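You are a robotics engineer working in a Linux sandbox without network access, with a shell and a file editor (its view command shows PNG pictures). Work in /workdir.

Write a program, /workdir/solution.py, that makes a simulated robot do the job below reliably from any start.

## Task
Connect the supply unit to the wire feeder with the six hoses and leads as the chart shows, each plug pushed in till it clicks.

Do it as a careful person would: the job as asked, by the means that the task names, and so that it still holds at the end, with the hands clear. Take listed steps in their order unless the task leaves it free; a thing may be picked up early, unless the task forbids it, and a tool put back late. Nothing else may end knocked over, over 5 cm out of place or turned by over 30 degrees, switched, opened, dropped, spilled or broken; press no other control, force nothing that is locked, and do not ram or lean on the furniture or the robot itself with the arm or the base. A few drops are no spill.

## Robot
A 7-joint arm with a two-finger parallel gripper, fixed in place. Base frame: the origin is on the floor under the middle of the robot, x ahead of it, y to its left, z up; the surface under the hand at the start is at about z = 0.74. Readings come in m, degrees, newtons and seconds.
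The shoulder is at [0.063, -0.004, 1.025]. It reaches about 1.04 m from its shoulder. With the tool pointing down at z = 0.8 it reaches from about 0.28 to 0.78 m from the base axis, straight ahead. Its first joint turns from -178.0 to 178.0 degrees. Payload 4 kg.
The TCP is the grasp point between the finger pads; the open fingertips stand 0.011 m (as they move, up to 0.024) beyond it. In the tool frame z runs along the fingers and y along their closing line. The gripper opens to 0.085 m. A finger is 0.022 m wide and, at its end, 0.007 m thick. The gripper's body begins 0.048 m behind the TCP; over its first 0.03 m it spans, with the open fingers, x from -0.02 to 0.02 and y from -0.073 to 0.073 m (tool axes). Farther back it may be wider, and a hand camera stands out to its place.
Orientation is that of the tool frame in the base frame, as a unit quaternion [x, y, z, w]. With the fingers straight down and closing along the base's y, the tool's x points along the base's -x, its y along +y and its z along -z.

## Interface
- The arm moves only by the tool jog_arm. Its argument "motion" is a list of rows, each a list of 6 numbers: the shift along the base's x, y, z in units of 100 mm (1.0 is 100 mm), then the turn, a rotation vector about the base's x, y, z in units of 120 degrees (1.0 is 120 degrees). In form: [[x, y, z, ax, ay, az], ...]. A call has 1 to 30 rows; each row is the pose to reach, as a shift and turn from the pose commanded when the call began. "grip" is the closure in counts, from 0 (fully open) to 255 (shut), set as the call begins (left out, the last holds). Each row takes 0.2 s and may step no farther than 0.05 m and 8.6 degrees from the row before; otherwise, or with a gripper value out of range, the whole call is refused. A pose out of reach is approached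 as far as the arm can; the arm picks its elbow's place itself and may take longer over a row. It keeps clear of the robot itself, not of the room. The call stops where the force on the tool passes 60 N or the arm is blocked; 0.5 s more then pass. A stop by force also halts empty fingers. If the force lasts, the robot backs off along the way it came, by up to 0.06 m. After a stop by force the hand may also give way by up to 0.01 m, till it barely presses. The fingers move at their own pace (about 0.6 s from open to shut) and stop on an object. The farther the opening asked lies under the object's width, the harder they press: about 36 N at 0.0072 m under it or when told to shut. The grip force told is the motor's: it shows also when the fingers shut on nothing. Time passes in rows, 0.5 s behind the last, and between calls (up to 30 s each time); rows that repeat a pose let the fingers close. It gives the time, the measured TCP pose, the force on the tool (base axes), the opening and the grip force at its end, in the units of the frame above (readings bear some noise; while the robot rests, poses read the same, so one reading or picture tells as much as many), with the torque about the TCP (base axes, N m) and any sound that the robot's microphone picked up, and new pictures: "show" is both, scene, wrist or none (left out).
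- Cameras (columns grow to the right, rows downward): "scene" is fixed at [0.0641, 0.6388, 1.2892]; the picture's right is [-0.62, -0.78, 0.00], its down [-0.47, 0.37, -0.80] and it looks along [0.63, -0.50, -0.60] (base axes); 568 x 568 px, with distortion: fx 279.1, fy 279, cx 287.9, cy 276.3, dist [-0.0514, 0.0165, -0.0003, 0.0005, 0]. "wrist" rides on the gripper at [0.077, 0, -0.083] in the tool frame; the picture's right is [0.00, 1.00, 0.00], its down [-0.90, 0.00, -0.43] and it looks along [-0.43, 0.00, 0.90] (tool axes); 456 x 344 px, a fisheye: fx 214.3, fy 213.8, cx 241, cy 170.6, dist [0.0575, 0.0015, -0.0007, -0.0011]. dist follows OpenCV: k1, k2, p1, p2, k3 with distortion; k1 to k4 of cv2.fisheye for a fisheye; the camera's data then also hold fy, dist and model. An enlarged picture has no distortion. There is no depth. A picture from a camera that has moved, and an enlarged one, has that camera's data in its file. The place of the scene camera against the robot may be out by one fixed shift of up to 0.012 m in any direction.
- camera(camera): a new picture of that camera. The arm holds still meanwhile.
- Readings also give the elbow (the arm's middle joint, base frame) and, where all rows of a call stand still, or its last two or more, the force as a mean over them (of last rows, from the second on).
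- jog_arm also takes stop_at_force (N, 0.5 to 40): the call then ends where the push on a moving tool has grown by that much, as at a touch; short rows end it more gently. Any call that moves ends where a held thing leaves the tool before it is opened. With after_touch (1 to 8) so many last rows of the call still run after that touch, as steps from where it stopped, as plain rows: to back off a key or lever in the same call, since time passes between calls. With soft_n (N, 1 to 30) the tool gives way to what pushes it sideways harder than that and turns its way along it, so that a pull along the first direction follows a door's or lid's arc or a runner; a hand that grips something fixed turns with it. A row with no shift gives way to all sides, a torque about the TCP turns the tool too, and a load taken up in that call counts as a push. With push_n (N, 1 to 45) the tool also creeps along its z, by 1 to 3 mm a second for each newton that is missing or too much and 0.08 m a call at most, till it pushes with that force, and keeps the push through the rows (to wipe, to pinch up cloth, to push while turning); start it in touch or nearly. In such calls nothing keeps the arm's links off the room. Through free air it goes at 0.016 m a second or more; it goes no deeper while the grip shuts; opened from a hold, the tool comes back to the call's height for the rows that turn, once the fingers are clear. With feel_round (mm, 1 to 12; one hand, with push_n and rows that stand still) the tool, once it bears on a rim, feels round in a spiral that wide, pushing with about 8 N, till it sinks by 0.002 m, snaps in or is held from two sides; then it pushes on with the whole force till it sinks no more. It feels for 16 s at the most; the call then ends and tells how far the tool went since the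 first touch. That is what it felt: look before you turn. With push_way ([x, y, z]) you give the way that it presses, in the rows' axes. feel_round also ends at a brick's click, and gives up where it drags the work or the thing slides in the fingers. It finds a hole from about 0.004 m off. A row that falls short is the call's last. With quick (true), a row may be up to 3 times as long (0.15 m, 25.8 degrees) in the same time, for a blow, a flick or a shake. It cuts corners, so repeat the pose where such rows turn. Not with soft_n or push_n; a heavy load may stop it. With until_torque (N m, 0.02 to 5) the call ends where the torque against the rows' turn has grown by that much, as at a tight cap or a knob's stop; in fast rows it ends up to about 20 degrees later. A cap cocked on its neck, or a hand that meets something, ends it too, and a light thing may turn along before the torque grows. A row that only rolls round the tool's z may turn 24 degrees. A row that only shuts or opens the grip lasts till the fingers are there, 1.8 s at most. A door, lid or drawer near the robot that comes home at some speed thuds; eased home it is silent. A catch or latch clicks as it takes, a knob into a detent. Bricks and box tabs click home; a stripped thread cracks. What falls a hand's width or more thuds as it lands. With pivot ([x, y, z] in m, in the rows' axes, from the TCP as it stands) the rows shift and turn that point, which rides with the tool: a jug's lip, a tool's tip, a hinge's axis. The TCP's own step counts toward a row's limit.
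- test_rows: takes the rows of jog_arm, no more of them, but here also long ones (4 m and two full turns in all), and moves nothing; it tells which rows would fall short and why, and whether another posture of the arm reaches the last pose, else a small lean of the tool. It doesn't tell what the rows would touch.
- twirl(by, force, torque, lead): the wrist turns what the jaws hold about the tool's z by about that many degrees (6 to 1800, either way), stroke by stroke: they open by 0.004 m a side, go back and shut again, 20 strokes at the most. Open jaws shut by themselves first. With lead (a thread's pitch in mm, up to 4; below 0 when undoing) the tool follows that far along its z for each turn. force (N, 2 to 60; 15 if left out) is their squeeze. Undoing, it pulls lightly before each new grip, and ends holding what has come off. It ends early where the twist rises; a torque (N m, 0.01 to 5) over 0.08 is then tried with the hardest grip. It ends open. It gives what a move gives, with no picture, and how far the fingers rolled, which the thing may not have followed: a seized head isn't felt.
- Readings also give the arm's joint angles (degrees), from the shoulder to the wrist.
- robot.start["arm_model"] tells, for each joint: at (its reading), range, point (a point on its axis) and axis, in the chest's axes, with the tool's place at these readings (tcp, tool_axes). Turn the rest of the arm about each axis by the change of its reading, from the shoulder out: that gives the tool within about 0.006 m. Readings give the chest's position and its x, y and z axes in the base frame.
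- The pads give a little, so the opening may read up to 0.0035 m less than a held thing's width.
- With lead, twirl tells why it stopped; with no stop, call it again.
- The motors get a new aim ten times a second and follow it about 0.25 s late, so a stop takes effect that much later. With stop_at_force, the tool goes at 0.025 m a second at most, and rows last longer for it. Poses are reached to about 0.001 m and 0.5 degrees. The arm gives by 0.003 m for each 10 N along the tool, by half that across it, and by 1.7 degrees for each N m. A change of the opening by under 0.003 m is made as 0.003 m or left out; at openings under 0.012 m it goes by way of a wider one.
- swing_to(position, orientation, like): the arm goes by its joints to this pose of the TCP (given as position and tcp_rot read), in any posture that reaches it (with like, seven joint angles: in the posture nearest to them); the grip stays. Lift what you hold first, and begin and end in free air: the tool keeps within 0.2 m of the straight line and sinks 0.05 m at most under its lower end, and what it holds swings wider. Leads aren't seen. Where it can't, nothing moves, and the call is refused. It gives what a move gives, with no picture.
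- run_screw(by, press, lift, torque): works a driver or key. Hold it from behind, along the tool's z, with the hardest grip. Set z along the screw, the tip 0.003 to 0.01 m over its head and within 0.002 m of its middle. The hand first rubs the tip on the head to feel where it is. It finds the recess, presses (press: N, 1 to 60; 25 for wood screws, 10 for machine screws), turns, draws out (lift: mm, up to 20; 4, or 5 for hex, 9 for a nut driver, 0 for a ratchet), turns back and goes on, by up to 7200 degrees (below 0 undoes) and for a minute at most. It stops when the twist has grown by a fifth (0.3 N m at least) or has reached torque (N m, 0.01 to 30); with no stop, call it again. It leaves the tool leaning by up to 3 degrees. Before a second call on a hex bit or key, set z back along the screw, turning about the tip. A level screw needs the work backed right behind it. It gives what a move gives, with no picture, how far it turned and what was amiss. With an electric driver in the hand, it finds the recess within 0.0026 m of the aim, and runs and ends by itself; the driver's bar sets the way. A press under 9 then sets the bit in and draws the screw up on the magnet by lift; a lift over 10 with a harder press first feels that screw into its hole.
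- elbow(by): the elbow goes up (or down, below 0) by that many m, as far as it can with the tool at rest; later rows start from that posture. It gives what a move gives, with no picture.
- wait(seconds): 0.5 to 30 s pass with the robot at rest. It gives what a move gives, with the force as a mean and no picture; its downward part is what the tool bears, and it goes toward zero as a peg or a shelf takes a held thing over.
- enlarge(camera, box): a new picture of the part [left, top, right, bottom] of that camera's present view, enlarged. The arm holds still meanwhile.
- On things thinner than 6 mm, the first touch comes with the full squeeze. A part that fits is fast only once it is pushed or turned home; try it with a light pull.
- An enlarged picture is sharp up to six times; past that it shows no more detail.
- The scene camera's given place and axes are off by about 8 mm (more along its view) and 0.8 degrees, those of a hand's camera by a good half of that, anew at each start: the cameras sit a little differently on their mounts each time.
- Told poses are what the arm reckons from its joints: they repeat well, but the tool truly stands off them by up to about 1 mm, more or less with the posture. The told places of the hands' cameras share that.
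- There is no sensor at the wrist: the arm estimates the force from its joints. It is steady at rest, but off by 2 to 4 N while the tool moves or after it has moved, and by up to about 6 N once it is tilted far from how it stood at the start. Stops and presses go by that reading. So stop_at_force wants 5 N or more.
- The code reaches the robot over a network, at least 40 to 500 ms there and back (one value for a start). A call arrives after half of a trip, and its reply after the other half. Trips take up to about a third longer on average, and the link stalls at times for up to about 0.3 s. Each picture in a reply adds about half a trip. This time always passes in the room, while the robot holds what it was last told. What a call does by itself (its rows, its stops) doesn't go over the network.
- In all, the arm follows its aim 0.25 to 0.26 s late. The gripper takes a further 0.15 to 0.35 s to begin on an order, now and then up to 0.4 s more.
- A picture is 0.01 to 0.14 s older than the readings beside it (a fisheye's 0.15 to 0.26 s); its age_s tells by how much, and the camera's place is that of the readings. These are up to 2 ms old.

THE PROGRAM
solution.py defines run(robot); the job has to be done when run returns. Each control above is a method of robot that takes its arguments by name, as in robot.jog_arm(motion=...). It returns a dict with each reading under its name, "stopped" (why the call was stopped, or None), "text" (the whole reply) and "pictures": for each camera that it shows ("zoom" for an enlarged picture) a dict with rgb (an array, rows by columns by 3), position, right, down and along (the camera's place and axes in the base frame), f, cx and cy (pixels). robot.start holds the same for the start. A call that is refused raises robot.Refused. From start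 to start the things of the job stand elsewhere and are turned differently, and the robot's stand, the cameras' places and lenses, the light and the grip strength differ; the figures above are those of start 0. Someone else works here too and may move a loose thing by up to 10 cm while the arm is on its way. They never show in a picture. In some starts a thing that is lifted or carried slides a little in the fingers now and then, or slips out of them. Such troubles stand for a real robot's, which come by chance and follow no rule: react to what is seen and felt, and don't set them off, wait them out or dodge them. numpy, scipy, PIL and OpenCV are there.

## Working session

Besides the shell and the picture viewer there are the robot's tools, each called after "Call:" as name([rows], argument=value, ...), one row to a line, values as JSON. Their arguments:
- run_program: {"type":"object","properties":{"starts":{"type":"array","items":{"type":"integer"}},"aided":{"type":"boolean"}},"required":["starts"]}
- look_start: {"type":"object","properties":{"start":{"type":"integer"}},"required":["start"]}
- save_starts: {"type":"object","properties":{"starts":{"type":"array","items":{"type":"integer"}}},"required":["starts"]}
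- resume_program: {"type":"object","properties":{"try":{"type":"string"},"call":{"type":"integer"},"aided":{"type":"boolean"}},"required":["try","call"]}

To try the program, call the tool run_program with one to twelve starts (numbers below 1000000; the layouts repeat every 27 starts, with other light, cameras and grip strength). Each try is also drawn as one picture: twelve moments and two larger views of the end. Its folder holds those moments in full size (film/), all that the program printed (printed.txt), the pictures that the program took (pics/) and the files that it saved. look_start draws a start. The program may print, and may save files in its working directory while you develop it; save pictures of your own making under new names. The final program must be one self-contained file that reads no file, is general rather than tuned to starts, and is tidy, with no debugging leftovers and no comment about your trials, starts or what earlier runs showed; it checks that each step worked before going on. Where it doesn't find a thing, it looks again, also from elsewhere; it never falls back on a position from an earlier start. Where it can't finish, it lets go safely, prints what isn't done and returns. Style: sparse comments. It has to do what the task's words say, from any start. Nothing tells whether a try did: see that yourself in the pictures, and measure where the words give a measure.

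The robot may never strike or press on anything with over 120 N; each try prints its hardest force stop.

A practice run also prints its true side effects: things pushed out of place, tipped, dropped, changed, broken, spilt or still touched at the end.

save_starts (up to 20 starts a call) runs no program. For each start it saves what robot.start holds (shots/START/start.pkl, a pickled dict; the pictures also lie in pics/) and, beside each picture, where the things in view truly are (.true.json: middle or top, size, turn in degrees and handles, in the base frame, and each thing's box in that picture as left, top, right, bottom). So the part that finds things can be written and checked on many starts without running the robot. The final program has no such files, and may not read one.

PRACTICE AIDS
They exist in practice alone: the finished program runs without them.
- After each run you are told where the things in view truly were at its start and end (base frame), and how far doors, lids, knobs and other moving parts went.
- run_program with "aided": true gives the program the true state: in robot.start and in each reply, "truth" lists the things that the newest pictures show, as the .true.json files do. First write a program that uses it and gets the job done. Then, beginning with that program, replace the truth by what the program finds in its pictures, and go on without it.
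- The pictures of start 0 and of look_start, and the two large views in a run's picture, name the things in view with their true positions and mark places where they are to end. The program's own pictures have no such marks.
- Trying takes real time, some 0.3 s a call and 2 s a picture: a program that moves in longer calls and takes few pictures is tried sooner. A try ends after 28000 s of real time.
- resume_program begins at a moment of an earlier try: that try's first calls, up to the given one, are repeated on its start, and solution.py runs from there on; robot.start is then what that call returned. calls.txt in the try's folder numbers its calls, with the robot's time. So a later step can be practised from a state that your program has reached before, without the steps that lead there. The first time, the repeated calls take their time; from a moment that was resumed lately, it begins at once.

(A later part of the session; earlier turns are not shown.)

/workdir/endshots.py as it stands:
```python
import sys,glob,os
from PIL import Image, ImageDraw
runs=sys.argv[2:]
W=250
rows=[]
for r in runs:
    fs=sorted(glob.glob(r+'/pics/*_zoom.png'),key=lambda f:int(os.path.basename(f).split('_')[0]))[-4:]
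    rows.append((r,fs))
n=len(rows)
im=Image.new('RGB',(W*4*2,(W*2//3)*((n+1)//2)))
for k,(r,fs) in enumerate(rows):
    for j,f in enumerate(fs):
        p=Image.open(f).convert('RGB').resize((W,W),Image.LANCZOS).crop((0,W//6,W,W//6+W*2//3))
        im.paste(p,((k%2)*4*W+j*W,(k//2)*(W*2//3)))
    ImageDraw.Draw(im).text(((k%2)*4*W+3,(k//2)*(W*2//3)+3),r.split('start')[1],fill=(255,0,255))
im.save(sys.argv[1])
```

View /workdir/v/end029.png

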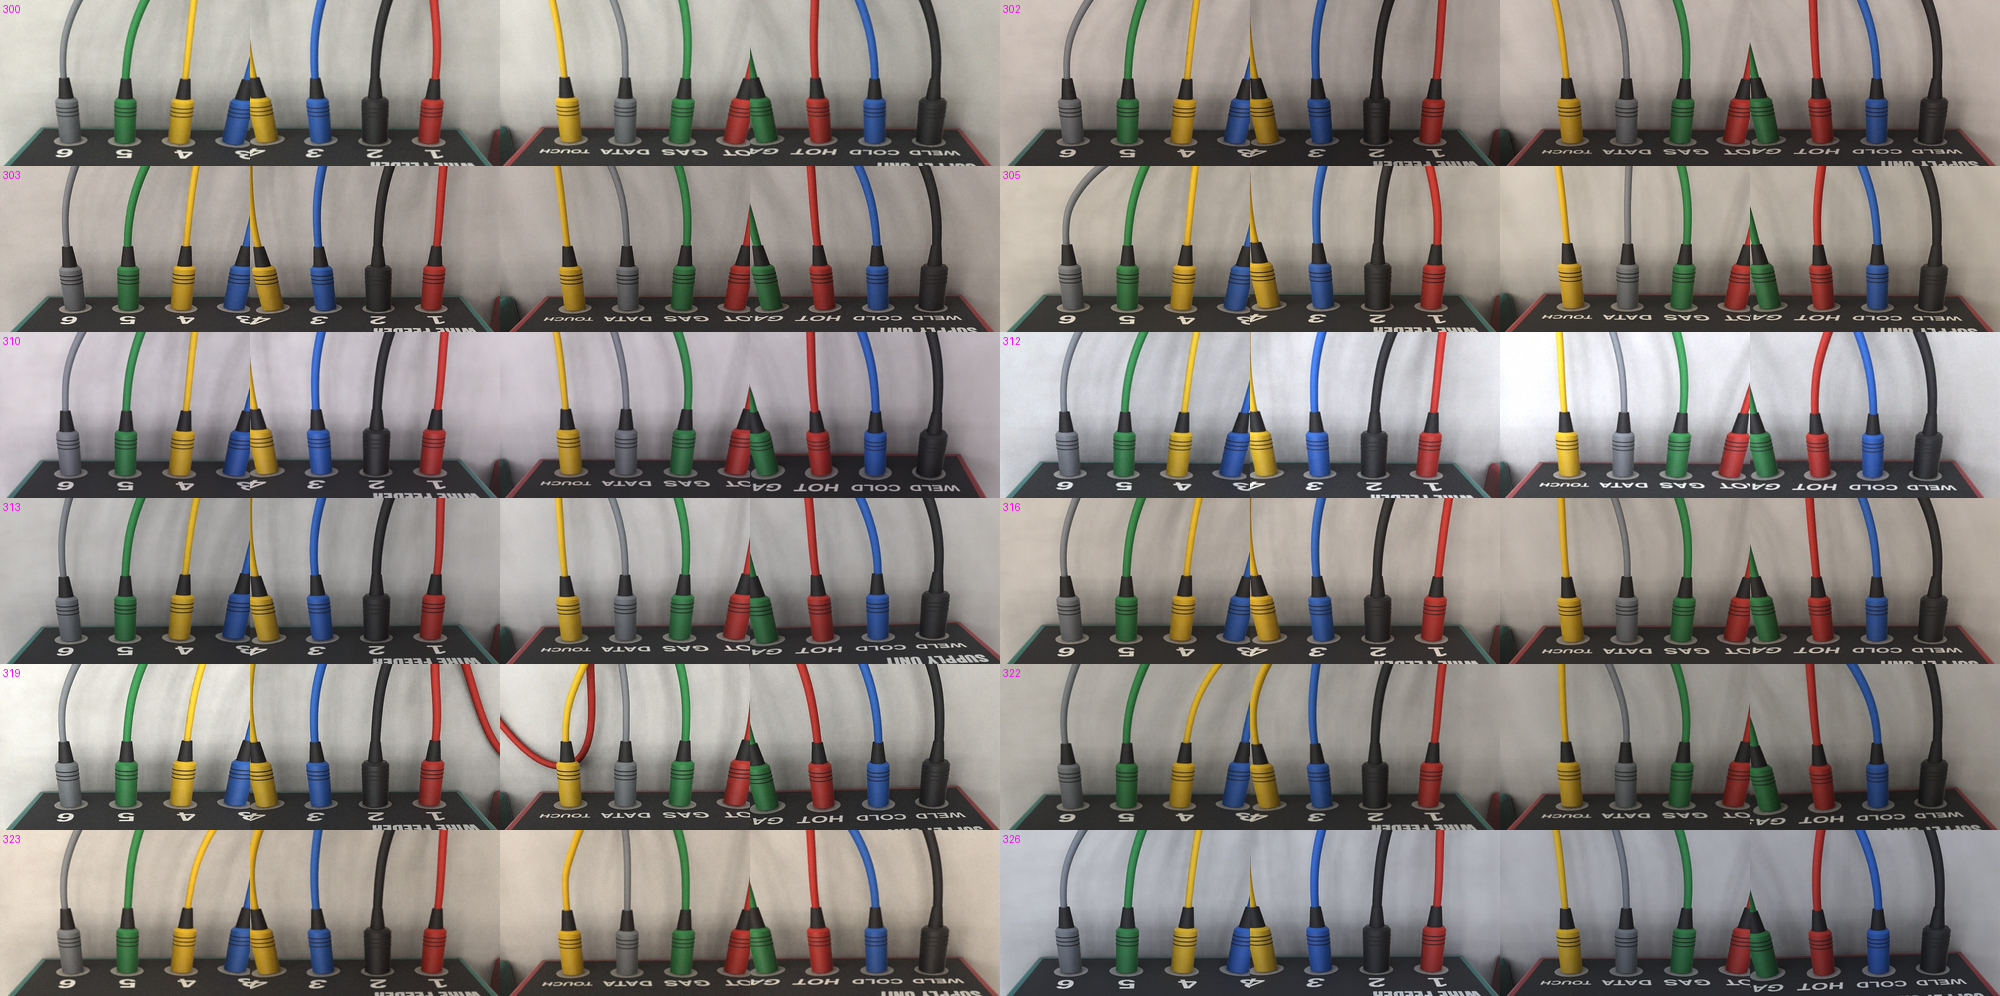

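Call:
run_program(starts=[301,304,306,307,308,309,311,314], aided=false)

```text
start 301: the program ran to its end; ended at 689 s after 402 calls; force stops 0; side effects: none; picture: runs/030_start301/film.png
truly, at the start (base frame, m): black current lead middle [0.508, 0.178, 0.746]; black plug middle [0.504, 0.477, 0.751], turned 0.0 degrees; black plug middle [0.512, -0.121, 0.751], turned 11.0 degrees; blue coolant hose middle [0.346, 0.158, 0.744]; blue plug middle [0.343, 0.456, 0.749], turned 3.0 degrees; blue plug middle [0.349, -0.14, 0.749], turned 3.0 degrees; red coolant hose middle [0.608, 0.07, 0.744]; red plug middle [0.593, 0.367, 0.749], turned 5.0 degrees; red plug middle [0.621, -0.228, 0.749], turned 5.0 degrees; green gas hose middle [0.421, 0.039, 0.744]; green plug middle [0.45, 0.336, 0.749], turned -4.0 degrees; green plug middle [0.391, -0.257, 0.749], turned -3.0 degrees; grey control lead middle [0.561, 0.219, 0.744]; grey plug middle [0.571, 0.516, 0.749], turned -1.0 degrees; grey plug middle [0.552, -0.077, 0.749], turned -1.0 degrees; yellow sensing lead middle [0.499, 0.03, 0.744]
truly, at the end (base frame, m): black current lead middle [0.506, 0.24, 0.763]; black plug middle [0.629, 0.435, 0.785], turned 91.0 degrees; black plug middle [0.629, 0.049, 0.785], turned 90.0 degrees; blue coolant hose middle [0.504, 0.196, 0.773]; blue plug middle [0.628, 0.389, 0.785], turned -93.0 degrees; blue plug middle [0.628, 0.003, 0.785], turned 121.0 degrees; red coolant hose middle [0.482, 0.222, 0.762]; red plug middle [0.628, 0.343, 0.785], turned 86.0 degrees; red plug middle [0.628, 0.095, 0.785], turned 91.0 degrees; green gas hose middle [0.502, 0.104, 0.77]; green plug middle [0.628, 0.297, 0.785], turned -88.0 degrees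; green plug middle [0.628, -0.088, 0.785], turned -91.0 degrees; grey control lead middle [0.509, 0.072, 0.761]; grey plug middle [0.626, 0.251, 0.785], turned -104.0 degrees; grey plug middle [0.626, -0.135, 0.786], turned -86.0 degrees; yellow sensing lead middle [0.484, 0.063, 0.759]
All twelve plugs are home.

start 304: the program ran to its end; ended at 820 s after 458 calls; force stops 0; side effects: none; picture: runs/030_start304/film.png
truly, at the start (base frame, m): black current lead middle [0.51, 0.202, 0.745]; black plug middle [0.513, 0.501, 0.751], turned 4.0 degrees; black plug middle [0.506, -0.097, 0.751], turned 3.0 degrees; blue coolant hose middle [0.451, 0.313, 0.746]; blue plug middle [0.423, 0.597, 0.749], turned 172.0 degrees; blue plug middle [0.599, 0.067, 0.749], turned 43.0 degrees; red coolant hose middle [0.546, 0.112, 0.744]; red plug middle [0.578, 0.409, 0.749], turned -4.0 degrees; red plug middle [0.513, -0.184, 0.749], turned -4.0 degrees; green gas hose middle [0.46, 0.2, 0.744]; green plug middle [0.46, 0.498, 0.749], turned 4.0 degrees; green plug middle [0.46, -0.098, 0.749], turned 4.0 degrees; grey control lead middle [0.585, 0.217, 0.744]; grey plug middle [0.621, 0.511, 0.749], turned -5.0 degrees; grey plug middle [0.55, -0.077, 0.749], turned -5.0 degrees; yellow sensing lead middle [0.36, 0.124, 0.744]
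truly, at the end (base frame, m): black current lead middle [0.505, 0.285, 0.764]; black plug middle [0.629, 0.485, 0.785], turned 91.0 degrees; black plug middle [0.629, 0.099, 0.785], turned -116.0 degrees; blue coolant hose middle [0.506, 0.257, 0.769]; blue plug middle [0.628, 0.439, 0.785], turned -89.0 degrees; blue plug middle [0.628, 0.053, 0.785], turned -88.0 degrees; red coolant hose middle [0.498, 0.275, 0.762]; red plug middle [0.628, 0.394, 0.785], turned -91.0 degrees; red plug middle [0.628, 0.145, 0.785], turned -90.0 degrees; green gas hose middle [0.505, 0.157, 0.764]; green plug middle [0.628, 0.347, 0.785], turned 90.0 degrees; green plug middle [0.628, -0.038, 0.785], turned 93.0 degrees; grey control lead middle [0.512, 0.112, 0.762]; grey plug middle [0.626, 0.301, 0.785], turned 87.0 degrees; grey plug middle [0.626, -0.085, 0.786], turned 91.0 degrees; yellow sensing lead middle [0.478, 0.133, 0.763]
All twelve plugs are home.

start 306: the program ran to its end; ended at 872 s after 485 calls; force stops 0; side effects: none; picture: runs/030_start306/film.png
truly, at the start (base frame, m): black current lead middle [0.37, 0.211, 0.746]; black plug middle [0.442, 0.497, 0.751], turned -27.0 degrees; black plug middle [0.367, -0.086, 0.751], turned -173.0 degrees; blue coolant hose middle [0.272, 0.185, 0.744]; blue plug middle [0.255, 0.482, 0.749], turned 7.0 degrees; blue plug middle [0.288, -0.113, 0.749], turned 9.0 degrees; red coolant hose middle [0.579, 0.203, 0.744]; red plug middle [0.57, 0.501, 0.749], turned 4.0 degrees; red plug middle [0.587, -0.095, 0.749], turned 4.0 degrees; green gas hose middle [0.407, 0.312, 0.744]; green plug middle [0.416, 0.608, 0.749], turned -11.0 degrees; green plug middle [0.407, 0.014, 0.749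], turned 0.0 degrees; grey control lead middle [0.49, 0.3, 0.744]; grey plug middle [0.499, 0.596, 0.749], turned 0.0 degrees; grey plug middle [0.481, 0.004, 0.749], turned 0.0 degrees; yellow sensing lead middle [0.314, 0.305, 0.744]
truly, at the end (base frame, m): black current lead middle [0.454, 0.389, 0.763]; black plug middle [0.579, 0.585, 0.785], turned -90.0 degrees; black plug middle [0.579, 0.199, 0.785], turned -91.0 degrees; blue coolant hose middle [0.455, 0.346, 0.772]; blue plug middle [0.578, 0.539, 0.785], turned -87.0 degrees; blue plug middle [0.578, 0.153, 0.785], turned -93.0 degrees; red coolant hose middle [0.434, 0.38, 0.757]; red plug middle [0.578, 0.493, 0.785], turned 49.0 degrees; red plug middle [0.578, 0.245, 0.785], turned -119.0 degrees; green gas hose middle [0.454, 0.257, 0.768]; green plug middle [0.578, 0.447, 0.785], turned -89.0 degrees; green plug middle [0.578, 0.061, 0.785], turned -91.0 degrees; grey control lead middle [0.456, 0.211, 0.76]; grey plug middle [0.576, 0.401, 0.785], turned 77.0 degrees; grey plug middle [0.576, 0.015, 0.785], turned -85.0 degrees; yellow sensing lead middle [0.429, 0.233, 0.76]
Trying again: the red lead slipped out of the fingers.
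Trying again: the red plug was missed.
All twelve plugs are home.

start 307: the program ran to its end; ended at 855 s after 494 calls; force stops 0; side effects: none; picture: runs/030_start307/film.png
truly, at the start (base frame, m): black current lead middle [0.456, 0.262, 0.745]; black plug middle [0.456, 0.561, 0.751], turned 3.0 degrees; black plug middle [0.455, -0.037, 0.751], turned 3.0 degrees; blue coolant hose middle [0.299, 0.297, 0.744]; blue plug middle [0.32, 0.594, 0.749], turned -2.0 degrees; blue plug middle [0.277, 0.0, 0.749], turned -2.0 degrees; red coolant hose middle [0.54, 0.333, 0.744]; red plug middle [0.539, 0.631, 0.749], turned 2.0 degrees; red plug middle [0.54, 0.035, 0.749], turned 2.0 degrees; green gas hose middle [0.426, 0.355, 0.744]; green plug middle [0.425, 0.653, 0.749], turned 2.0 degrees; green plug middle [0.427, 0.057, 0.749], turned 2.0 degrees; grey control lead middle [0.503, 0.279, 0.744]; grey plug middle [0.503, 0.575, 0.749], turned 1.0 degrees; grey plug middle [0.504, -0.018, 0.749], turned 1.0 degrees; yellow sensing lead middle [0.38, 0.195, 0.744]
truly, at the end (base frame, m): black current lead middle [0.454, 0.389, 0.767]; black plug middle [0.579, 0.585, 0.785], turned 88.0 degrees; black plug middle [0.579, 0.2, 0.785], turned -179.0 degrees; blue coolant hose middle [0.452, 0.344, 0.768]; blue plug middle [0.578, 0.539, 0.785], turned -88.0 degrees; blue plug middle [0.578, 0.154, 0.785], turned -93.0 degrees; red coolant hose middle [0.434, 0.365, 0.757]; red plug middle [0.578, 0.493, 0.785], turned -89.0 degrees; red plug middle [0.578, 0.245, 0.785], turned 155.0 degrees; green gas hose middle [0.455, 0.254, 0.766]; green plug middle [0.578, 0.447, 0.785], turned -64.0 degrees; green plug middle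 [0.578, 0.062, 0.785], turned -96.0 degrees; grey control lead middle [0.455, 0.21, 0.762]; grey plug middle [0.576, 0.401, 0.785], turned -153.0 degrees; grey plug middle [0.576, 0.015, 0.785], turned -90.0 degrees; yellow sensing lead middle [0.43, 0.233, 0.763]
Trying again: there is no room for the fingers beside the red plug.
Trying again: there is no room for the fingers beside the red plug.
All twelve plugs are home.

start 308: the program ran to its end; ended at 760 s after 413 calls; force stops 0; side effects: none; picture: runs/030_start308/film.png
truly, at the start (base frame, m): black current lead middle [0.555, 0.161, 0.745]; black plug middle [0.552, 0.46, 0.751], turned 4.0 degrees; black plug middle [0.558, -0.138, 0.751], turned 4.0 degrees; blue coolant hose middle [0.399, -0.015, 0.744]; blue plug middle [0.365, 0.281, 0.749], turned 9.0 degrees; blue plug middle [0.431, -0.312, 0.749], turned 9.0 degrees; red coolant hose middle [0.615, 0.001, 0.744]; red plug middle [0.661, 0.296, 0.749], turned -3.0 degrees; red plug middle [0.591, -0.293, 0.749], turned 6.0 degrees; green gas hose middle [0.523, 0.034, 0.744]; green plug middle [0.521, 0.332, 0.749], turned 3.0 degrees; green plug middle [0.525, -0.264, 0.749], turned 3.0 degrees; grey control lead middle [0.639, 0.169, 0.745]; grey plug middle [0.619, 0.464, 0.749], turned 6.0 degrees; grey plug middle [0.668, -0.127, 0.749], turned 10.0 degrees; yellow sensing lead middle [0.455, 0.138, 0.744]
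truly, at the end (base frame, m): black current lead middle [0.556, 0.193, 0.76]; black plug middle [0.679, 0.385, 0.785], turned -88.0 degrees; black plug middle [0.678, 0.0, 0.785], turned -125.0 degrees; blue coolant hose middle [0.555, 0.138, 0.771]; blue plug middle [0.678, 0.339, 0.785], turned -88.0 degrees; blue plug middle [0.678, -0.046, 0.785], turned -144.0 degrees; red coolant hose middle [0.531, 0.172, 0.761]; red plug middle [0.678, 0.293, 0.785], turned 82.0 degrees; red plug middle [0.678, 0.045, 0.785], turned 92.0 degrees; green gas hose middle [0.556, 0.053, 0.761]; green plug middle [0.678, 0.247, 0.785], turned 66.0 degrees; green plug middle [0.678, -0.138, 0.785], turned -92.0 degrees; grey control lead middle [0.563, 0.03, 0.771]; grey plug middle [0.676, 0.202, 0.785], turned -91.0 degrees; grey plug middle [0.676, -0.185, 0.785], turned -90.0 degrees; yellow sensing lead middle [0.529, 0.035, 0.761]
All twelve plugs are home.

start 309: the program ran to its end; ended at 917 s after 435 calls; force stops 0; side effects: none; picture: runs/030_start309/film.png
truly, at the start (base frame, m): black current lead middle [0.463, 0.21, 0.745]; black plug middle [0.447, 0.509, 0.751], turned 6.0 degrees; black plug middle [0.479, -0.088, 0.751], turned 7.0 degrees; blue coolant hose middle [0.3, 0.182, 0.744]; blue plug middle [0.282, 0.48, 0.749], turned 7.0 degrees; blue plug middle [0.318, -0.115, 0.749], turned 6.0 degrees; red coolant hose middle [0.514, 0.343, 0.748]; red plug middle [0.557, 0.625, 0.749], turned 1.0 degrees; red plug middle [0.337, 0.131, 0.749], turned 117.0 degrees; green gas hose middle [0.417, 0.369, 0.744]; green plug middle [0.419, 0.667, 0.749], turned 2.0 degrees; green plug middle [0.415, 0.071, 0.749], turned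 2.0 degrees; grey control lead middle [0.528, 0.201, 0.744]; grey plug middle [0.516, 0.497, 0.749], turned 4.0 degrees; grey plug middle [0.542, -0.096, 0.749], turned 5.0 degrees; yellow sensing lead middle [0.383, 0.282, 0.744]
truly, at the end (base frame, m): black current lead middle [0.454, 0.389, 0.761]; black plug middle [0.579, 0.585, 0.785], turned 89.0 degrees; black plug middle [0.579, 0.2, 0.785], turned -177.0 degrees; blue coolant hose middle [0.454, 0.348, 0.771]; blue plug middle [0.578, 0.539, 0.785], turned 95.0 degrees; blue plug middle [0.578, 0.153, 0.785], turned -98.0 degrees; red coolant hose middle [0.437, 0.396, 0.762]; red plug middle [0.578, 0.494, 0.785], turned -91.0 degrees; red plug middle [0.578, 0.245, 0.785], turned -90.0 degrees; green gas hose middle [0.455, 0.254, 0.766]; green plug middle [0.578, 0.447, 0.785], turned -38.0 degrees; green plug middle [0.578, 0.061, 0.785], turned -90.0 degrees; grey control lead middle [0.457, 0.209, 0.761]; grey plug middle [0.576, 0.401, 0.785], turned 155.0 degrees; grey plug middle [0.576, 0.015, 0.785], turned -86.0 degrees; yellow sensing lead middle [0.429, 0.231, 0.759]
All twelve plugs are home.

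start 311: the program ran to its end; ended at 801 s after 430 calls; force stops 0; side effects: none; picture: runs/030_start311/film.png
truly, at the start (base frame, m): black current lead middle [0.501, 0.111, 0.745]; black plug middle [0.502, 0.41, 0.751], turned 3.0 degrees; black plug middle [0.5, -0.188, 0.751], turned 4.0 degrees; blue coolant hose middle [0.3, 0.031, 0.744]; blue plug middle [0.305, 0.329, 0.749], turned 1.0 degrees; blue plug middle [0.294, -0.267, 0.749], turned 1.0 degrees; red coolant hose middle [0.607, 0.112, 0.744]; red plug middle [0.601, 0.41, 0.749], turned 3.0 degrees; red plug middle [0.612, -0.186, 0.749], turned 3.0 degrees; green gas hose middle [0.462, 0.081, 0.745]; green plug middle [0.457, 0.378, 0.749], turned -86.0 degrees; green plug middle [0.455, -0.217, 0.749], turned 0.0 degrees; grey control lead middle [0.561, 0.088, 0.744]; grey plug middle [0.549, 0.384, 0.749], turned 4.0 degrees; grey plug middle [0.574, -0.208, 0.749], turned 4.0 degrees; yellow sensing lead middle [0.457, 0.195, 0.744]
truly, at the end (base frame, m): black current lead middle [0.505, 0.19, 0.765]; black plug middle [0.629, 0.385, 0.785], turned -86.0 degrees; black plug middle [0.629, -0.001, 0.785], turned 145.0 degrees; blue coolant hose middle [0.504, 0.145, 0.773]; blue plug middle [0.628, 0.339, 0.785], turned -91.0 degrees; blue plug middle [0.627, -0.047, 0.785], turned 108.0 degrees; red coolant hose middle [0.485, 0.181, 0.757]; red plug middle [0.628, 0.293, 0.785], turned -56.0 degrees; red plug middle [0.628, 0.045, 0.785], turned 91.0 degrees; green gas hose middle [0.503, 0.058, 0.77]; green plug middle [0.627, 0.247, 0.785], turned 173.0 degrees; green plug middle [0.628, -0.139, 0.785], turned 88.0 degrees; grey control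 lead middle [0.507, 0.021, 0.764]; grey plug middle [0.626, 0.201, 0.785], turned 123.0 degrees; grey plug middle [0.626, -0.185, 0.786], turned -86.0 degrees; yellow sensing lead middle [0.48, 0.038, 0.763]
All twelve plugs are home.

start 314: the program ran to its end; ended at 677 s after 387 calls; force stops 0; side effects: none; picture: runs/030_start314/film.png
truly, at the start (base frame, m): black current lead middle [0.448, 0.037, 0.745]; black plug middle [0.448, 0.336, 0.751], turned 3.0 degrees; black plug middle [0.449, -0.262, 0.751], turned 3.0 degrees; blue coolant hose middle [0.314, 0.098, 0.744]; blue plug middle [0.311, 0.396, 0.749], turned 3.0 degrees; blue plug middle [0.316, -0.2, 0.749], turned 3.0 degrees; red coolant hose middle [0.549, 0.18, 0.744]; red plug middle [0.55, 0.478, 0.749], turned 2.0 degrees; red plug middle [0.546, -0.118, 0.749], turned 2.0 degrees; green gas hose middle [0.419, 0.14, 0.744]; green plug middle [0.422, 0.438, 0.749], turned 2.0 degrees; green plug middle [0.416, -0.158, 0.749], turned 2.0 degrees; grey control lead middle [0.479, 0.165, 0.744]; grey plug middle [0.464, 0.461, 0.749], turned 4.0 degrees; grey plug middle [0.494, -0.131, 0.749], turned 4.0 degrees; yellow sensing lead middle [0.353, 0.21, 0.744]
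truly, at the end (base frame, m): black current lead middle [0.454, 0.239, 0.766]; black plug middle [0.579, 0.435, 0.785], turned -88.0 degrees; black plug middle [0.579, 0.049, 0.785], turned -178.0 degrees; blue coolant hose middle [0.454, 0.196, 0.774]; blue plug middle [0.578, 0.389, 0.785], turned 105.0 degrees; blue plug middle [0.578, 0.003, 0.785], turned -89.0 degrees; red coolant hose middle [0.436, 0.235, 0.757]; red plug middle [0.578, 0.343, 0.785], turned -76.0 degrees; red plug middle [0.578, 0.095, 0.785], turned 93.0 degrees; green gas hose middle [0.455, 0.106, 0.767]; green plug middle [0.578, 0.297, 0.785], turned -69.0 degrees; green plug middle [0.578, -0.089, 0.785], turned -92.0 degrees; grey control lead middle [0.457, 0.069, 0.762]; grey plug middle [0.576, 0.251, 0.785], turned -142.0 degrees; grey plug middle [0.576, -0.135, 0.785], turned -86.0 degrees; yellow sensing lead middle [0.428, 0.085, 0.763]
All twelve plugs are home.
```

Call:
run_program(starts=[315,317,318,320,321,324,325], aided=false)

```text
start 315: the program ran to its end; ended at 747 s after 400 calls; force stops 0; side effects: none; picture: runs/031_start315/film.png
truly, at the start (base frame, m): black current lead middle [0.495, 0.068, 0.745]; black plug middle [0.496, 0.367, 0.751], turned 3.0 degrees; black plug middle [0.495, -0.231, 0.751], turned 3.0 degrees; blue coolant hose middle [0.329, 0.157, 0.746]; blue plug middle [0.324, 0.454, 0.749], turned 7.0 degrees; blue plug middle [0.329, -0.14, 0.749], turned 12.0 degrees; red coolant hose middle [0.596, 0.059, 0.744]; red plug middle [0.619, 0.356, 0.749], turned -6.0 degrees; red plug middle [0.588, -0.239, 0.749], turned 2.0 degrees; green gas hose middle [0.377, 0.064, 0.745]; green plug middle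 [0.395, 0.36, 0.749], turned 179.0 degrees; green plug middle [0.355, -0.233, 0.749], turned -2.0 degrees; grey control lead middle [0.571, 0.167, 0.744]; grey plug middle [0.601, 0.462, 0.749], turned -8.0 degrees; grey plug middle [0.543, -0.129, 0.749], turned -5.0 degrees; yellow sensing lead middle [0.361, 0.037, 0.744]
truly, at the end (base frame, m): black current lead middle [0.506, 0.242, 0.76]; black plug middle [0.629, 0.435, 0.785], turned -87.0 degrees; black plug middle [0.629, 0.05, 0.785], turned -130.0 degrees; blue coolant hose middle [0.505, 0.195, 0.769]; blue plug middle [0.628, 0.389, 0.785], turned 90.0 degrees; blue plug middle [0.628, 0.004, 0.785], turned 90.0 degrees; red coolant hose middle [0.481, 0.221, 0.759]; red plug middle [0.628, 0.343, 0.785], turned -89.0 degrees; red plug middle [0.627, 0.095, 0.785], turned -96.0 degrees; green gas hose middle [0.503, 0.107, 0.768]; green plug middle [0.628, 0.297, 0.785], turned 89.0 degrees; green plug middle [0.628, -0.088, 0.785], turned 88.0 degrees; grey control lead middle [0.509, 0.066, 0.76]; grey plug middle [0.626, 0.251, 0.786], turned 93.0 degrees; grey plug middle [0.626, -0.135, 0.785], turned 61.0 degrees; yellow sensing lead middle [0.479, 0.086, 0.762]
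All twelve plugs are home.

start 317: the program ran to its end; ended at 702 s after 412 calls; force stops 0; side effects: none; picture: runs/031_start317/film.png
truly, at the start (base frame, m): black current lead middle [0.537, 0.243, 0.745]; black plug middle [0.563, 0.541, 0.751], turned 0.0 degrees; black plug middle [0.51, -0.055, 0.751], turned 2.0 degrees; blue coolant hose middle [0.391, 0.239, 0.745]; blue plug middle [0.448, 0.531, 0.749], turned -11.0 degrees; blue plug middle [0.32, -0.049, 0.749], turned -23.0 degrees; red coolant hose middle [0.604, 0.166, 0.744]; red plug middle [0.614, 0.464, 0.749], turned 158.0 degrees; red plug middle [0.595, -0.132, 0.749], turned 2.0 degrees; green gas hose middle [0.439, 0.037, 0.744]; green plug middle [0.456, 0.334, 0.749], turned -1.0 degrees; green plug middle [0.423, -0.261, 0.749], turned -1.0 degrees; grey control lead middle [0.556, 0.14, 0.744]; grey plug middle [0.592, 0.434, 0.749], turned -15.0 degrees; grey plug middle [0.545, -0.156, 0.749], turned 0.0 degrees; yellow sensing lead middle [0.358, 0.14, 0.744]
truly, at the end (base frame, m): black current lead middle [0.506, 0.242, 0.76]; black plug middle [0.629, 0.435, 0.785], turned -89.0 degrees; black plug middle [0.629, 0.05, 0.785], turned 142.0 degrees; blue coolant hose middle [0.503, 0.193, 0.772]; blue plug middle [0.628, 0.389, 0.785], turned 92.0 degrees; blue plug middle [0.628, 0.004, 0.785], turned 90.0 degrees; red coolant hose middle [0.482, 0.228, 0.761]; red plug middle [0.628, 0.343, 0.785], turned 90.0 degrees; red plug middle [0.628, 0.095, 0.785], turned 90.0 degrees; green gas hose middle [0.504, 0.102, 0.765]; green plug middle [0.627, 0.297, 0.785], turned -74.0 degrees; green plug middle [0.628, -0.088, 0.785],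 turned -93.0 degrees; grey control lead middle [0.509, 0.062, 0.76]; grey plug middle [0.626, 0.251, 0.785], turned 93.0 degrees; grey plug middle [0.626, -0.135, 0.786], turned -61.0 degrees; yellow sensing lead middle [0.478, 0.084, 0.764]
All twelve plugs are home.

start 318: the program ran to its end; ended at 791 s after 406 calls; force stops 0; side effects: none; picture: runs/031_start318/film.png
truly, at the start (base frame, m): black current lead middle [0.368, 0.156, 0.747]; black plug middle [0.439, 0.442, 0.751], turned 158.0 degrees; black plug middle [0.367, -0.14, 0.751], turned 6.0 degrees; blue coolant hose middle [0.29, 0.162, 0.744]; blue plug middle [0.302, 0.46, 0.749], turned 0.0 degrees; blue plug middle [0.277, -0.135, 0.749], turned 0.0 degrees; red coolant hose middle [0.542, 0.211, 0.744]; red plug middle [0.54, 0.509, 0.749], turned 3.0 degrees; red plug middle [0.544, -0.087, 0.749], turned 3.0 degrees; green gas hose middle [0.412, 0.29, 0.745]; green plug middle [0.423, 0.587, 0.749], turned 0.0 degrees; green plug middle [0.404, -0.007, 0.749], turned -4.0 degrees; grey control lead middle [0.48, 0.251, 0.744]; grey plug middle [0.481, -0.045, 0.749], turned 2.0 degrees; yellow sensing lead middle [0.41, 0.144, 0.744]; yellow plug middle [0.373, 0.438, 0.749], turned -4.0 degrees
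truly, at the end (base frame, m): black current lead middle [0.455, 0.34, 0.766]; black plug middle [0.579, 0.535, 0.785], turned 88.0 degrees; black plug middle [0.579, 0.149, 0.785], turned -114.0 degrees; blue coolant hose middle [0.454, 0.296, 0.772]; blue plug middle [0.578, 0.489, 0.785], turned -89.0 degrees; blue plug middle [0.578, 0.103, 0.785], turned -92.0 degrees; red coolant hose middle [0.438, 0.318, 0.757]; red plug middle [0.578, 0.443, 0.784], turned -86.0 degrees; red plug middle [0.578, 0.195, 0.785], turned 91.0 degrees; green gas hose middle [0.453, 0.206, 0.768]; green plug middle [0.578, 0.397, 0.785], turned -90.0 degrees; green plug middle [0.578, 0.011, 0.785], turned -91.0 degrees; grey control lead middle [0.456, 0.166, 0.762]; grey plug middle [0.576, 0.351, 0.786], turned 164.0 degrees; grey plug middle [0.576, -0.035, 0.785], turned -86.0 degrees; yellow sensing lead middle [0.429, 0.181, 0.762]
All twelve plugs are home.

start 320: the program ran to its end; ended at 756 s after 420 calls; force stops 0; side effects: none; picture: runs/031_start320/film.png
truly, at the start (base frame, m): black current lead middle [0.457, 0.243, 0.745]; black plug middle [0.455, 0.542, 0.751], turned 10.0 degrees; black plug middle [0.459, -0.056, 0.751], turned 9.0 degrees; blue coolant hose middle [0.301, 0.287, 0.744]; blue plug middle [0.277, 0.584, 0.749], turned 7.0 degrees; blue plug middle [0.325, -0.01, 0.749], turned 7.0 degrees; red coolant hose middle [0.474, 0.15, 0.744]; red plug middle [0.473, 0.448, 0.749], turned 3.0 degrees; red plug middle [0.474, -0.148, 0.749], turned 2.0 degrees; green gas hose middle [0.409, 0.231, 0.744]; green plug middle [0.43, 0.528, 0.749], turned -6.0 degrees; green plug middle [0.41, -0.067, 0.749],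 turned 4.0 degrees; grey control lead middle [0.526, 0.281, 0.744]; grey plug middle [0.533, 0.578, 0.749], turned 0.0 degrees; grey plug middle [0.519, -0.015, 0.749], turned 0.0 degrees; yellow sensing lead middle [0.386, 0.327, 0.744]
truly, at the end (base frame, m): black current lead middle [0.455, 0.342, 0.76]; black plug middle [0.579, 0.535, 0.785], turned 80.0 degrees; black plug middle [0.578, 0.15, 0.785], turned -145.0 degrees; blue coolant hose middle [0.454, 0.296, 0.771]; blue plug middle [0.578, 0.489, 0.785], turned -92.0 degrees; blue plug middle [0.578, 0.104, 0.785], turned -114.0 degrees; red coolant hose middle [0.432, 0.321, 0.76]; red plug middle [0.578, 0.443, 0.785], turned -89.0 degrees; red plug middle [0.578, 0.195, 0.785], turned -135.0 degrees; green gas hose middle [0.453, 0.207, 0.765]; green plug middle [0.578, 0.397, 0.785], turned -88.0 degrees; green plug middle [0.578, 0.012, 0.785], turned -91.0 degrees; grey control lead middle [0.46, 0.169, 0.76]; grey plug middle [0.576, 0.351, 0.785], turned 96.0 degrees; grey plug middle [0.576, -0.035, 0.786], turned 25.0 degrees; yellow sensing lead middle [0.429, 0.189, 0.763]
Trying again: the fingers caught more than the yellow lead.
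All twelve plugs are home.

start 321: the program ran to its end; ended at 825 s after 412 calls; force stops 0; side effects: none; picture: runs/031_start321/film.png
truly, at the start (base frame, m): black current lead middle [0.549, 0.293, 0.746]; black plug middle [0.602, 0.588, 0.751], turned 5.0 degrees; black plug middle [0.495, -0.001, 0.751], turned -83.0 degrees; blue coolant hose middle [0.399, 0.289, 0.748]; blue plug middle [0.397, 0.575, 0.749], turned 168.0 degrees; blue plug middle [0.528, 0.034, 0.758], turned 41.0 degrees; red coolant hose middle [0.548, 0.088, 0.745]; red plug middle [0.599, 0.381, 0.749], turned -6.0 degrees; red plug middle [0.479, -0.201, 0.749], turned -3.0 degrees; green gas hose middle [0.465, 0.173, 0.744]; green plug middle [0.474, 0.471, 0.749], turned 0.0 degrees; green plug middle [0.455, -0.125, 0.749], turned 0.0 degrees; grey control lead middle [0.523, 0.197, 0.744]; grey plug middle [0.528, 0.491, 0.749], turned -3.0 degrees; grey plug middle [0.534, -0.094, 0.749], turned -9.0 degrees; yellow sensing lead middle [0.371, 0.112, 0.744]
truly, at the end (base frame, m): black current lead middle [0.506, 0.294, 0.761]; black plug middle [0.629, 0.485, 0.785], turned -89.0 degrees; black plug middle [0.629, 0.099, 0.785], turned -92.0 degrees; blue coolant hose middle [0.503, 0.247, 0.771]; blue plug middle [0.628, 0.439, 0.785], turned -90.0 degrees; blue plug middle [0.628, 0.053, 0.785], turned -91.0 degrees; red coolant hose middle [0.493, 0.241, 0.766]; red plug middle [0.628, 0.393, 0.785], turned -90.0 degrees; red plug middle [0.628, 0.145, 0.785], turned -86.0 degrees; green gas hose middle [0.504, 0.154, 0.766]; green plug middle [0.628, 0.347, 0.785], turned 45.0 degrees; green plug middle [0.628, -0.038, 0.785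], turned -92.0 degrees; grey control lead middle [0.504, 0.115, 0.765]; grey plug middle [0.626, 0.301, 0.785], turned -69.0 degrees; grey plug middle [0.626, -0.085, 0.786], turned -85.0 degrees; yellow sensing lead middle [0.478, 0.127, 0.763]
All twelve plugs are home.

start 324: the program ran to its end; ended at 705 s after 418 calls; force stops 0; side effects: none; picture: runs/031_start324/film.png
truly, at the start (base frame, m): black current lead middle [0.505, 0.15, 0.745]; black plug middle [0.505, 0.449, 0.751], turned 3.0 degrees; black plug middle [0.505, -0.149, 0.751], turned 3.0 degrees; blue coolant hose middle [0.407, 0.274, 0.745]; blue plug middle [0.424, 0.571, 0.749], turned 176.0 degrees; blue plug middle [0.442, -0.018, 0.749], turned 14.0 degrees; red coolant hose middle [0.604, 0.076, 0.744]; red plug middle [0.617, 0.373, 0.749], turned 0.0 degrees; red plug middle [0.59, -0.222, 0.749], turned 0.0 degrees; green gas hose middle [0.393, 0.047, 0.746]; green plug middle [0.388, 0.344, 0.749], turned -109.0 degrees; green plug middle [0.378, -0.25, 0.749], turned -1.0 degrees; grey control lead middle [0.563, 0.177, 0.744]; grey plug middle [0.576, 0.473, 0.749], turned -1.0 degrees; grey plug middle [0.55, -0.12, 0.749], turned -1.0 degrees; yellow sensing lead middle [0.48, 0.049, 0.744]
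truly, at the end (base frame, m): black current lead middle [0.506, 0.242, 0.761]; black plug middle [0.629, 0.435, 0.785], turned -89.0 degrees; black plug middle [0.629, 0.049, 0.785], turned -95.0 degrees; blue coolant hose middle [0.503, 0.196, 0.772]; blue plug middle [0.628, 0.389, 0.785], turned -91.0 degrees; blue plug middle [0.628, 0.004, 0.785], turned -95.0 degrees; red coolant hose middle [0.481, 0.224, 0.76]; red plug middle [0.627, 0.343, 0.785], turned 85.0 degrees; red plug middle [0.628, 0.095, 0.785], turned 92.0 degrees; green gas hose middle [0.503, 0.104, 0.768]; green plug middle [0.627, 0.297, 0.785], turned -86.0 degrees; green plug middle [0.627, -0.089, 0.785], turned -91.0 degrees; grey control lead middle [0.508, 0.062, 0.76]; grey plug middle [0.626, 0.251, 0.786], turned 112.0 degrees; grey plug middle [0.626, -0.135, 0.785], turned -87.0 degrees; yellow sensing lead middle [0.48, 0.074, 0.76]
Trying again: the yellow plug sits badly in the fingers.
All twelve plugs are home.

start 325: the program ran to its end; ended at 876 s after 431 calls; force stops 0; side effects: none; picture: runs/031_start325/film.png
truly, at the start (base frame, m): black current lead middle [0.506, 0.129, 0.745]; black plug middle [0.51, 0.428, 0.751], turned 3.0 degrees; black plug middle [0.502, -0.17, 0.751], turned 3.0 degrees; blue coolant hose middle [0.378, 0.042, 0.744]; blue plug middle [0.377, 0.34, 0.749], turned 2.0 degrees; blue plug middle [0.378, -0.256, 0.749], turned 2.0 degrees; red coolant hose middle [0.611, 0.171, 0.744]; red plug middle [0.604, 0.468, 0.749], turned 4.0 degrees; red plug middle [0.617, -0.127, 0.749], turned 3.0 degrees; green gas hose middle [0.452, 0.037, 0.744]; green plug middle [0.473, 0.334, 0.749], turned -2.0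 degrees; green plug middle [0.431, -0.26, 0.749], turned -2.0 degrees; grey control lead middle [0.546, 0.205, 0.744]; grey plug middle [0.549, 0.501, 0.749], turned 1.0 degrees; grey plug middle [0.544, -0.092, 0.749], turned 1.0 degrees; yellow sensing lead middle [0.436, 0.21, 0.744]
truly, at the end (base frame, m): black current lead middle [0.51, 0.23, 0.76]; black plug middle [0.629, 0.435, 0.785], turned -86.0 degrees; black plug middle [0.628, 0.049, 0.785], turned 138.0 degrees; blue coolant hose middle [0.504, 0.195, 0.772]; blue plug middle [0.628, 0.389, 0.785], turned -91.0 degrees; blue plug middle [0.628, 0.003, 0.785], turned -161.0 degrees; red coolant hose middle [0.482, 0.222, 0.759]; red plug middle [0.628, 0.343, 0.785], turned -81.0 degrees; red plug middle [0.628, 0.095, 0.785], turned 93.0 degrees; green gas hose middle [0.504, 0.103, 0.765]; green plug middle [0.628, 0.297, 0.785], turned -87.0 degrees; green plug middle [0.628, -0.088, 0.785], turned -91.0 degrees; grey control lead middle [0.522, 0.088, 0.764]; grey plug middle [0.626, 0.251, 0.785], turned -76.0 degrees; grey plug middle [0.626, -0.134, 0.785], turned 22.0 degrees; yellow sensing lead middle [0.479, 0.089, 0.762]
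All twelve plugs are home.
```

```bash
cd /workdir && python3 endshots.py v/end031.png runs/030_start* runs/031_start* && for r in runs/029_* runs/030_* runs/031_*; do cmp -s $r/solution.py solution.py || echo "differs $r"; done; grep -h "Trying" runs/029_*/printed.txt runs/030_*/printed.txt runs/031_*/printed.txt | sort | uniq -c; grep -l "Trying" runs/029_*/printed.txt runs/030_*/printed.txt runs/031_*/printed.txt; grep -n "open(\|import\|np.load\|imread" solution.py
```

```text
      1 Trying again: the black lead slipped out of the fingers.
      1 Trying again: the fingers caught more than the yellow lead.
      2 Trying again: the fingers met something beside the yellow plug.
      1 Trying again: the grey plug sits badly in the fingers.
      1 Trying again: the red lead slipped out of the fingers.
      1 Trying again: the red plug sits badly in the fingers.
      1 Trying again: the red plug was missed.
      1 Trying again: the yellow plug sits badly in the fingers.
      2 Trying again: there is no room for the fingers beside the red plug.
runs/029_start312/printed.txt
runs/029_start313/printed.txt
runs/029_start319/printed.txt
runs/030_start306/printed.txt
runs/030_start307/printed.txt
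runs/031_start320/printed.txt
runs/031_start324/printed.txt
6:from dataclasses import dataclass, replace
7:from functools import cache
8:from itertools import product
10:import cv2
11:import numpy as np
12:from scipy import ndimage
13:from scipy.optimize import least_squares, linear_sum_assignment
14:from scipy.spatial.transform import Rotation
```

View /workdir/v/end031.png

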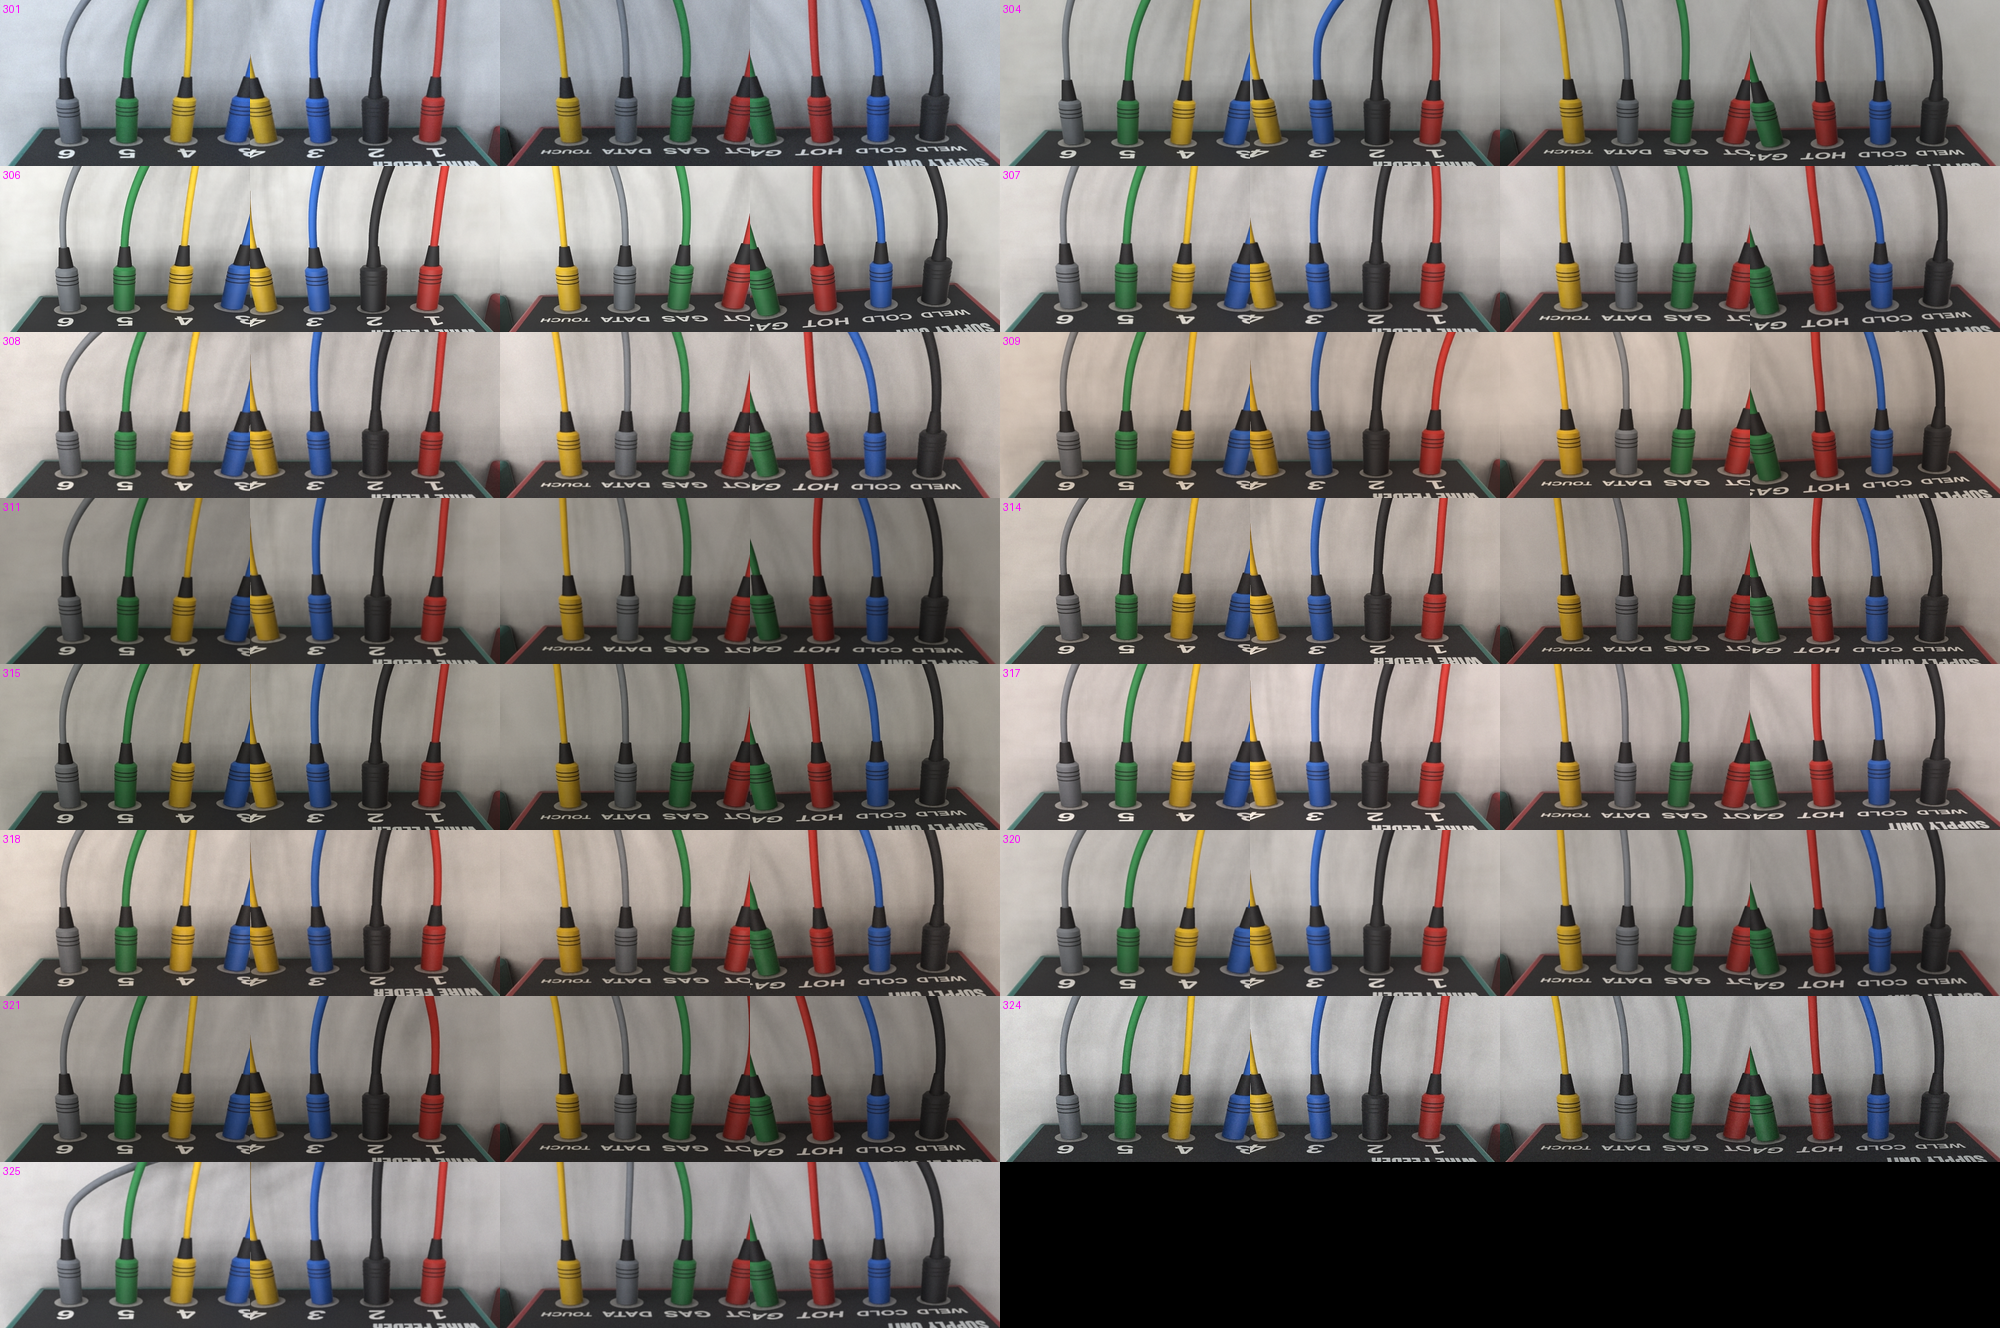

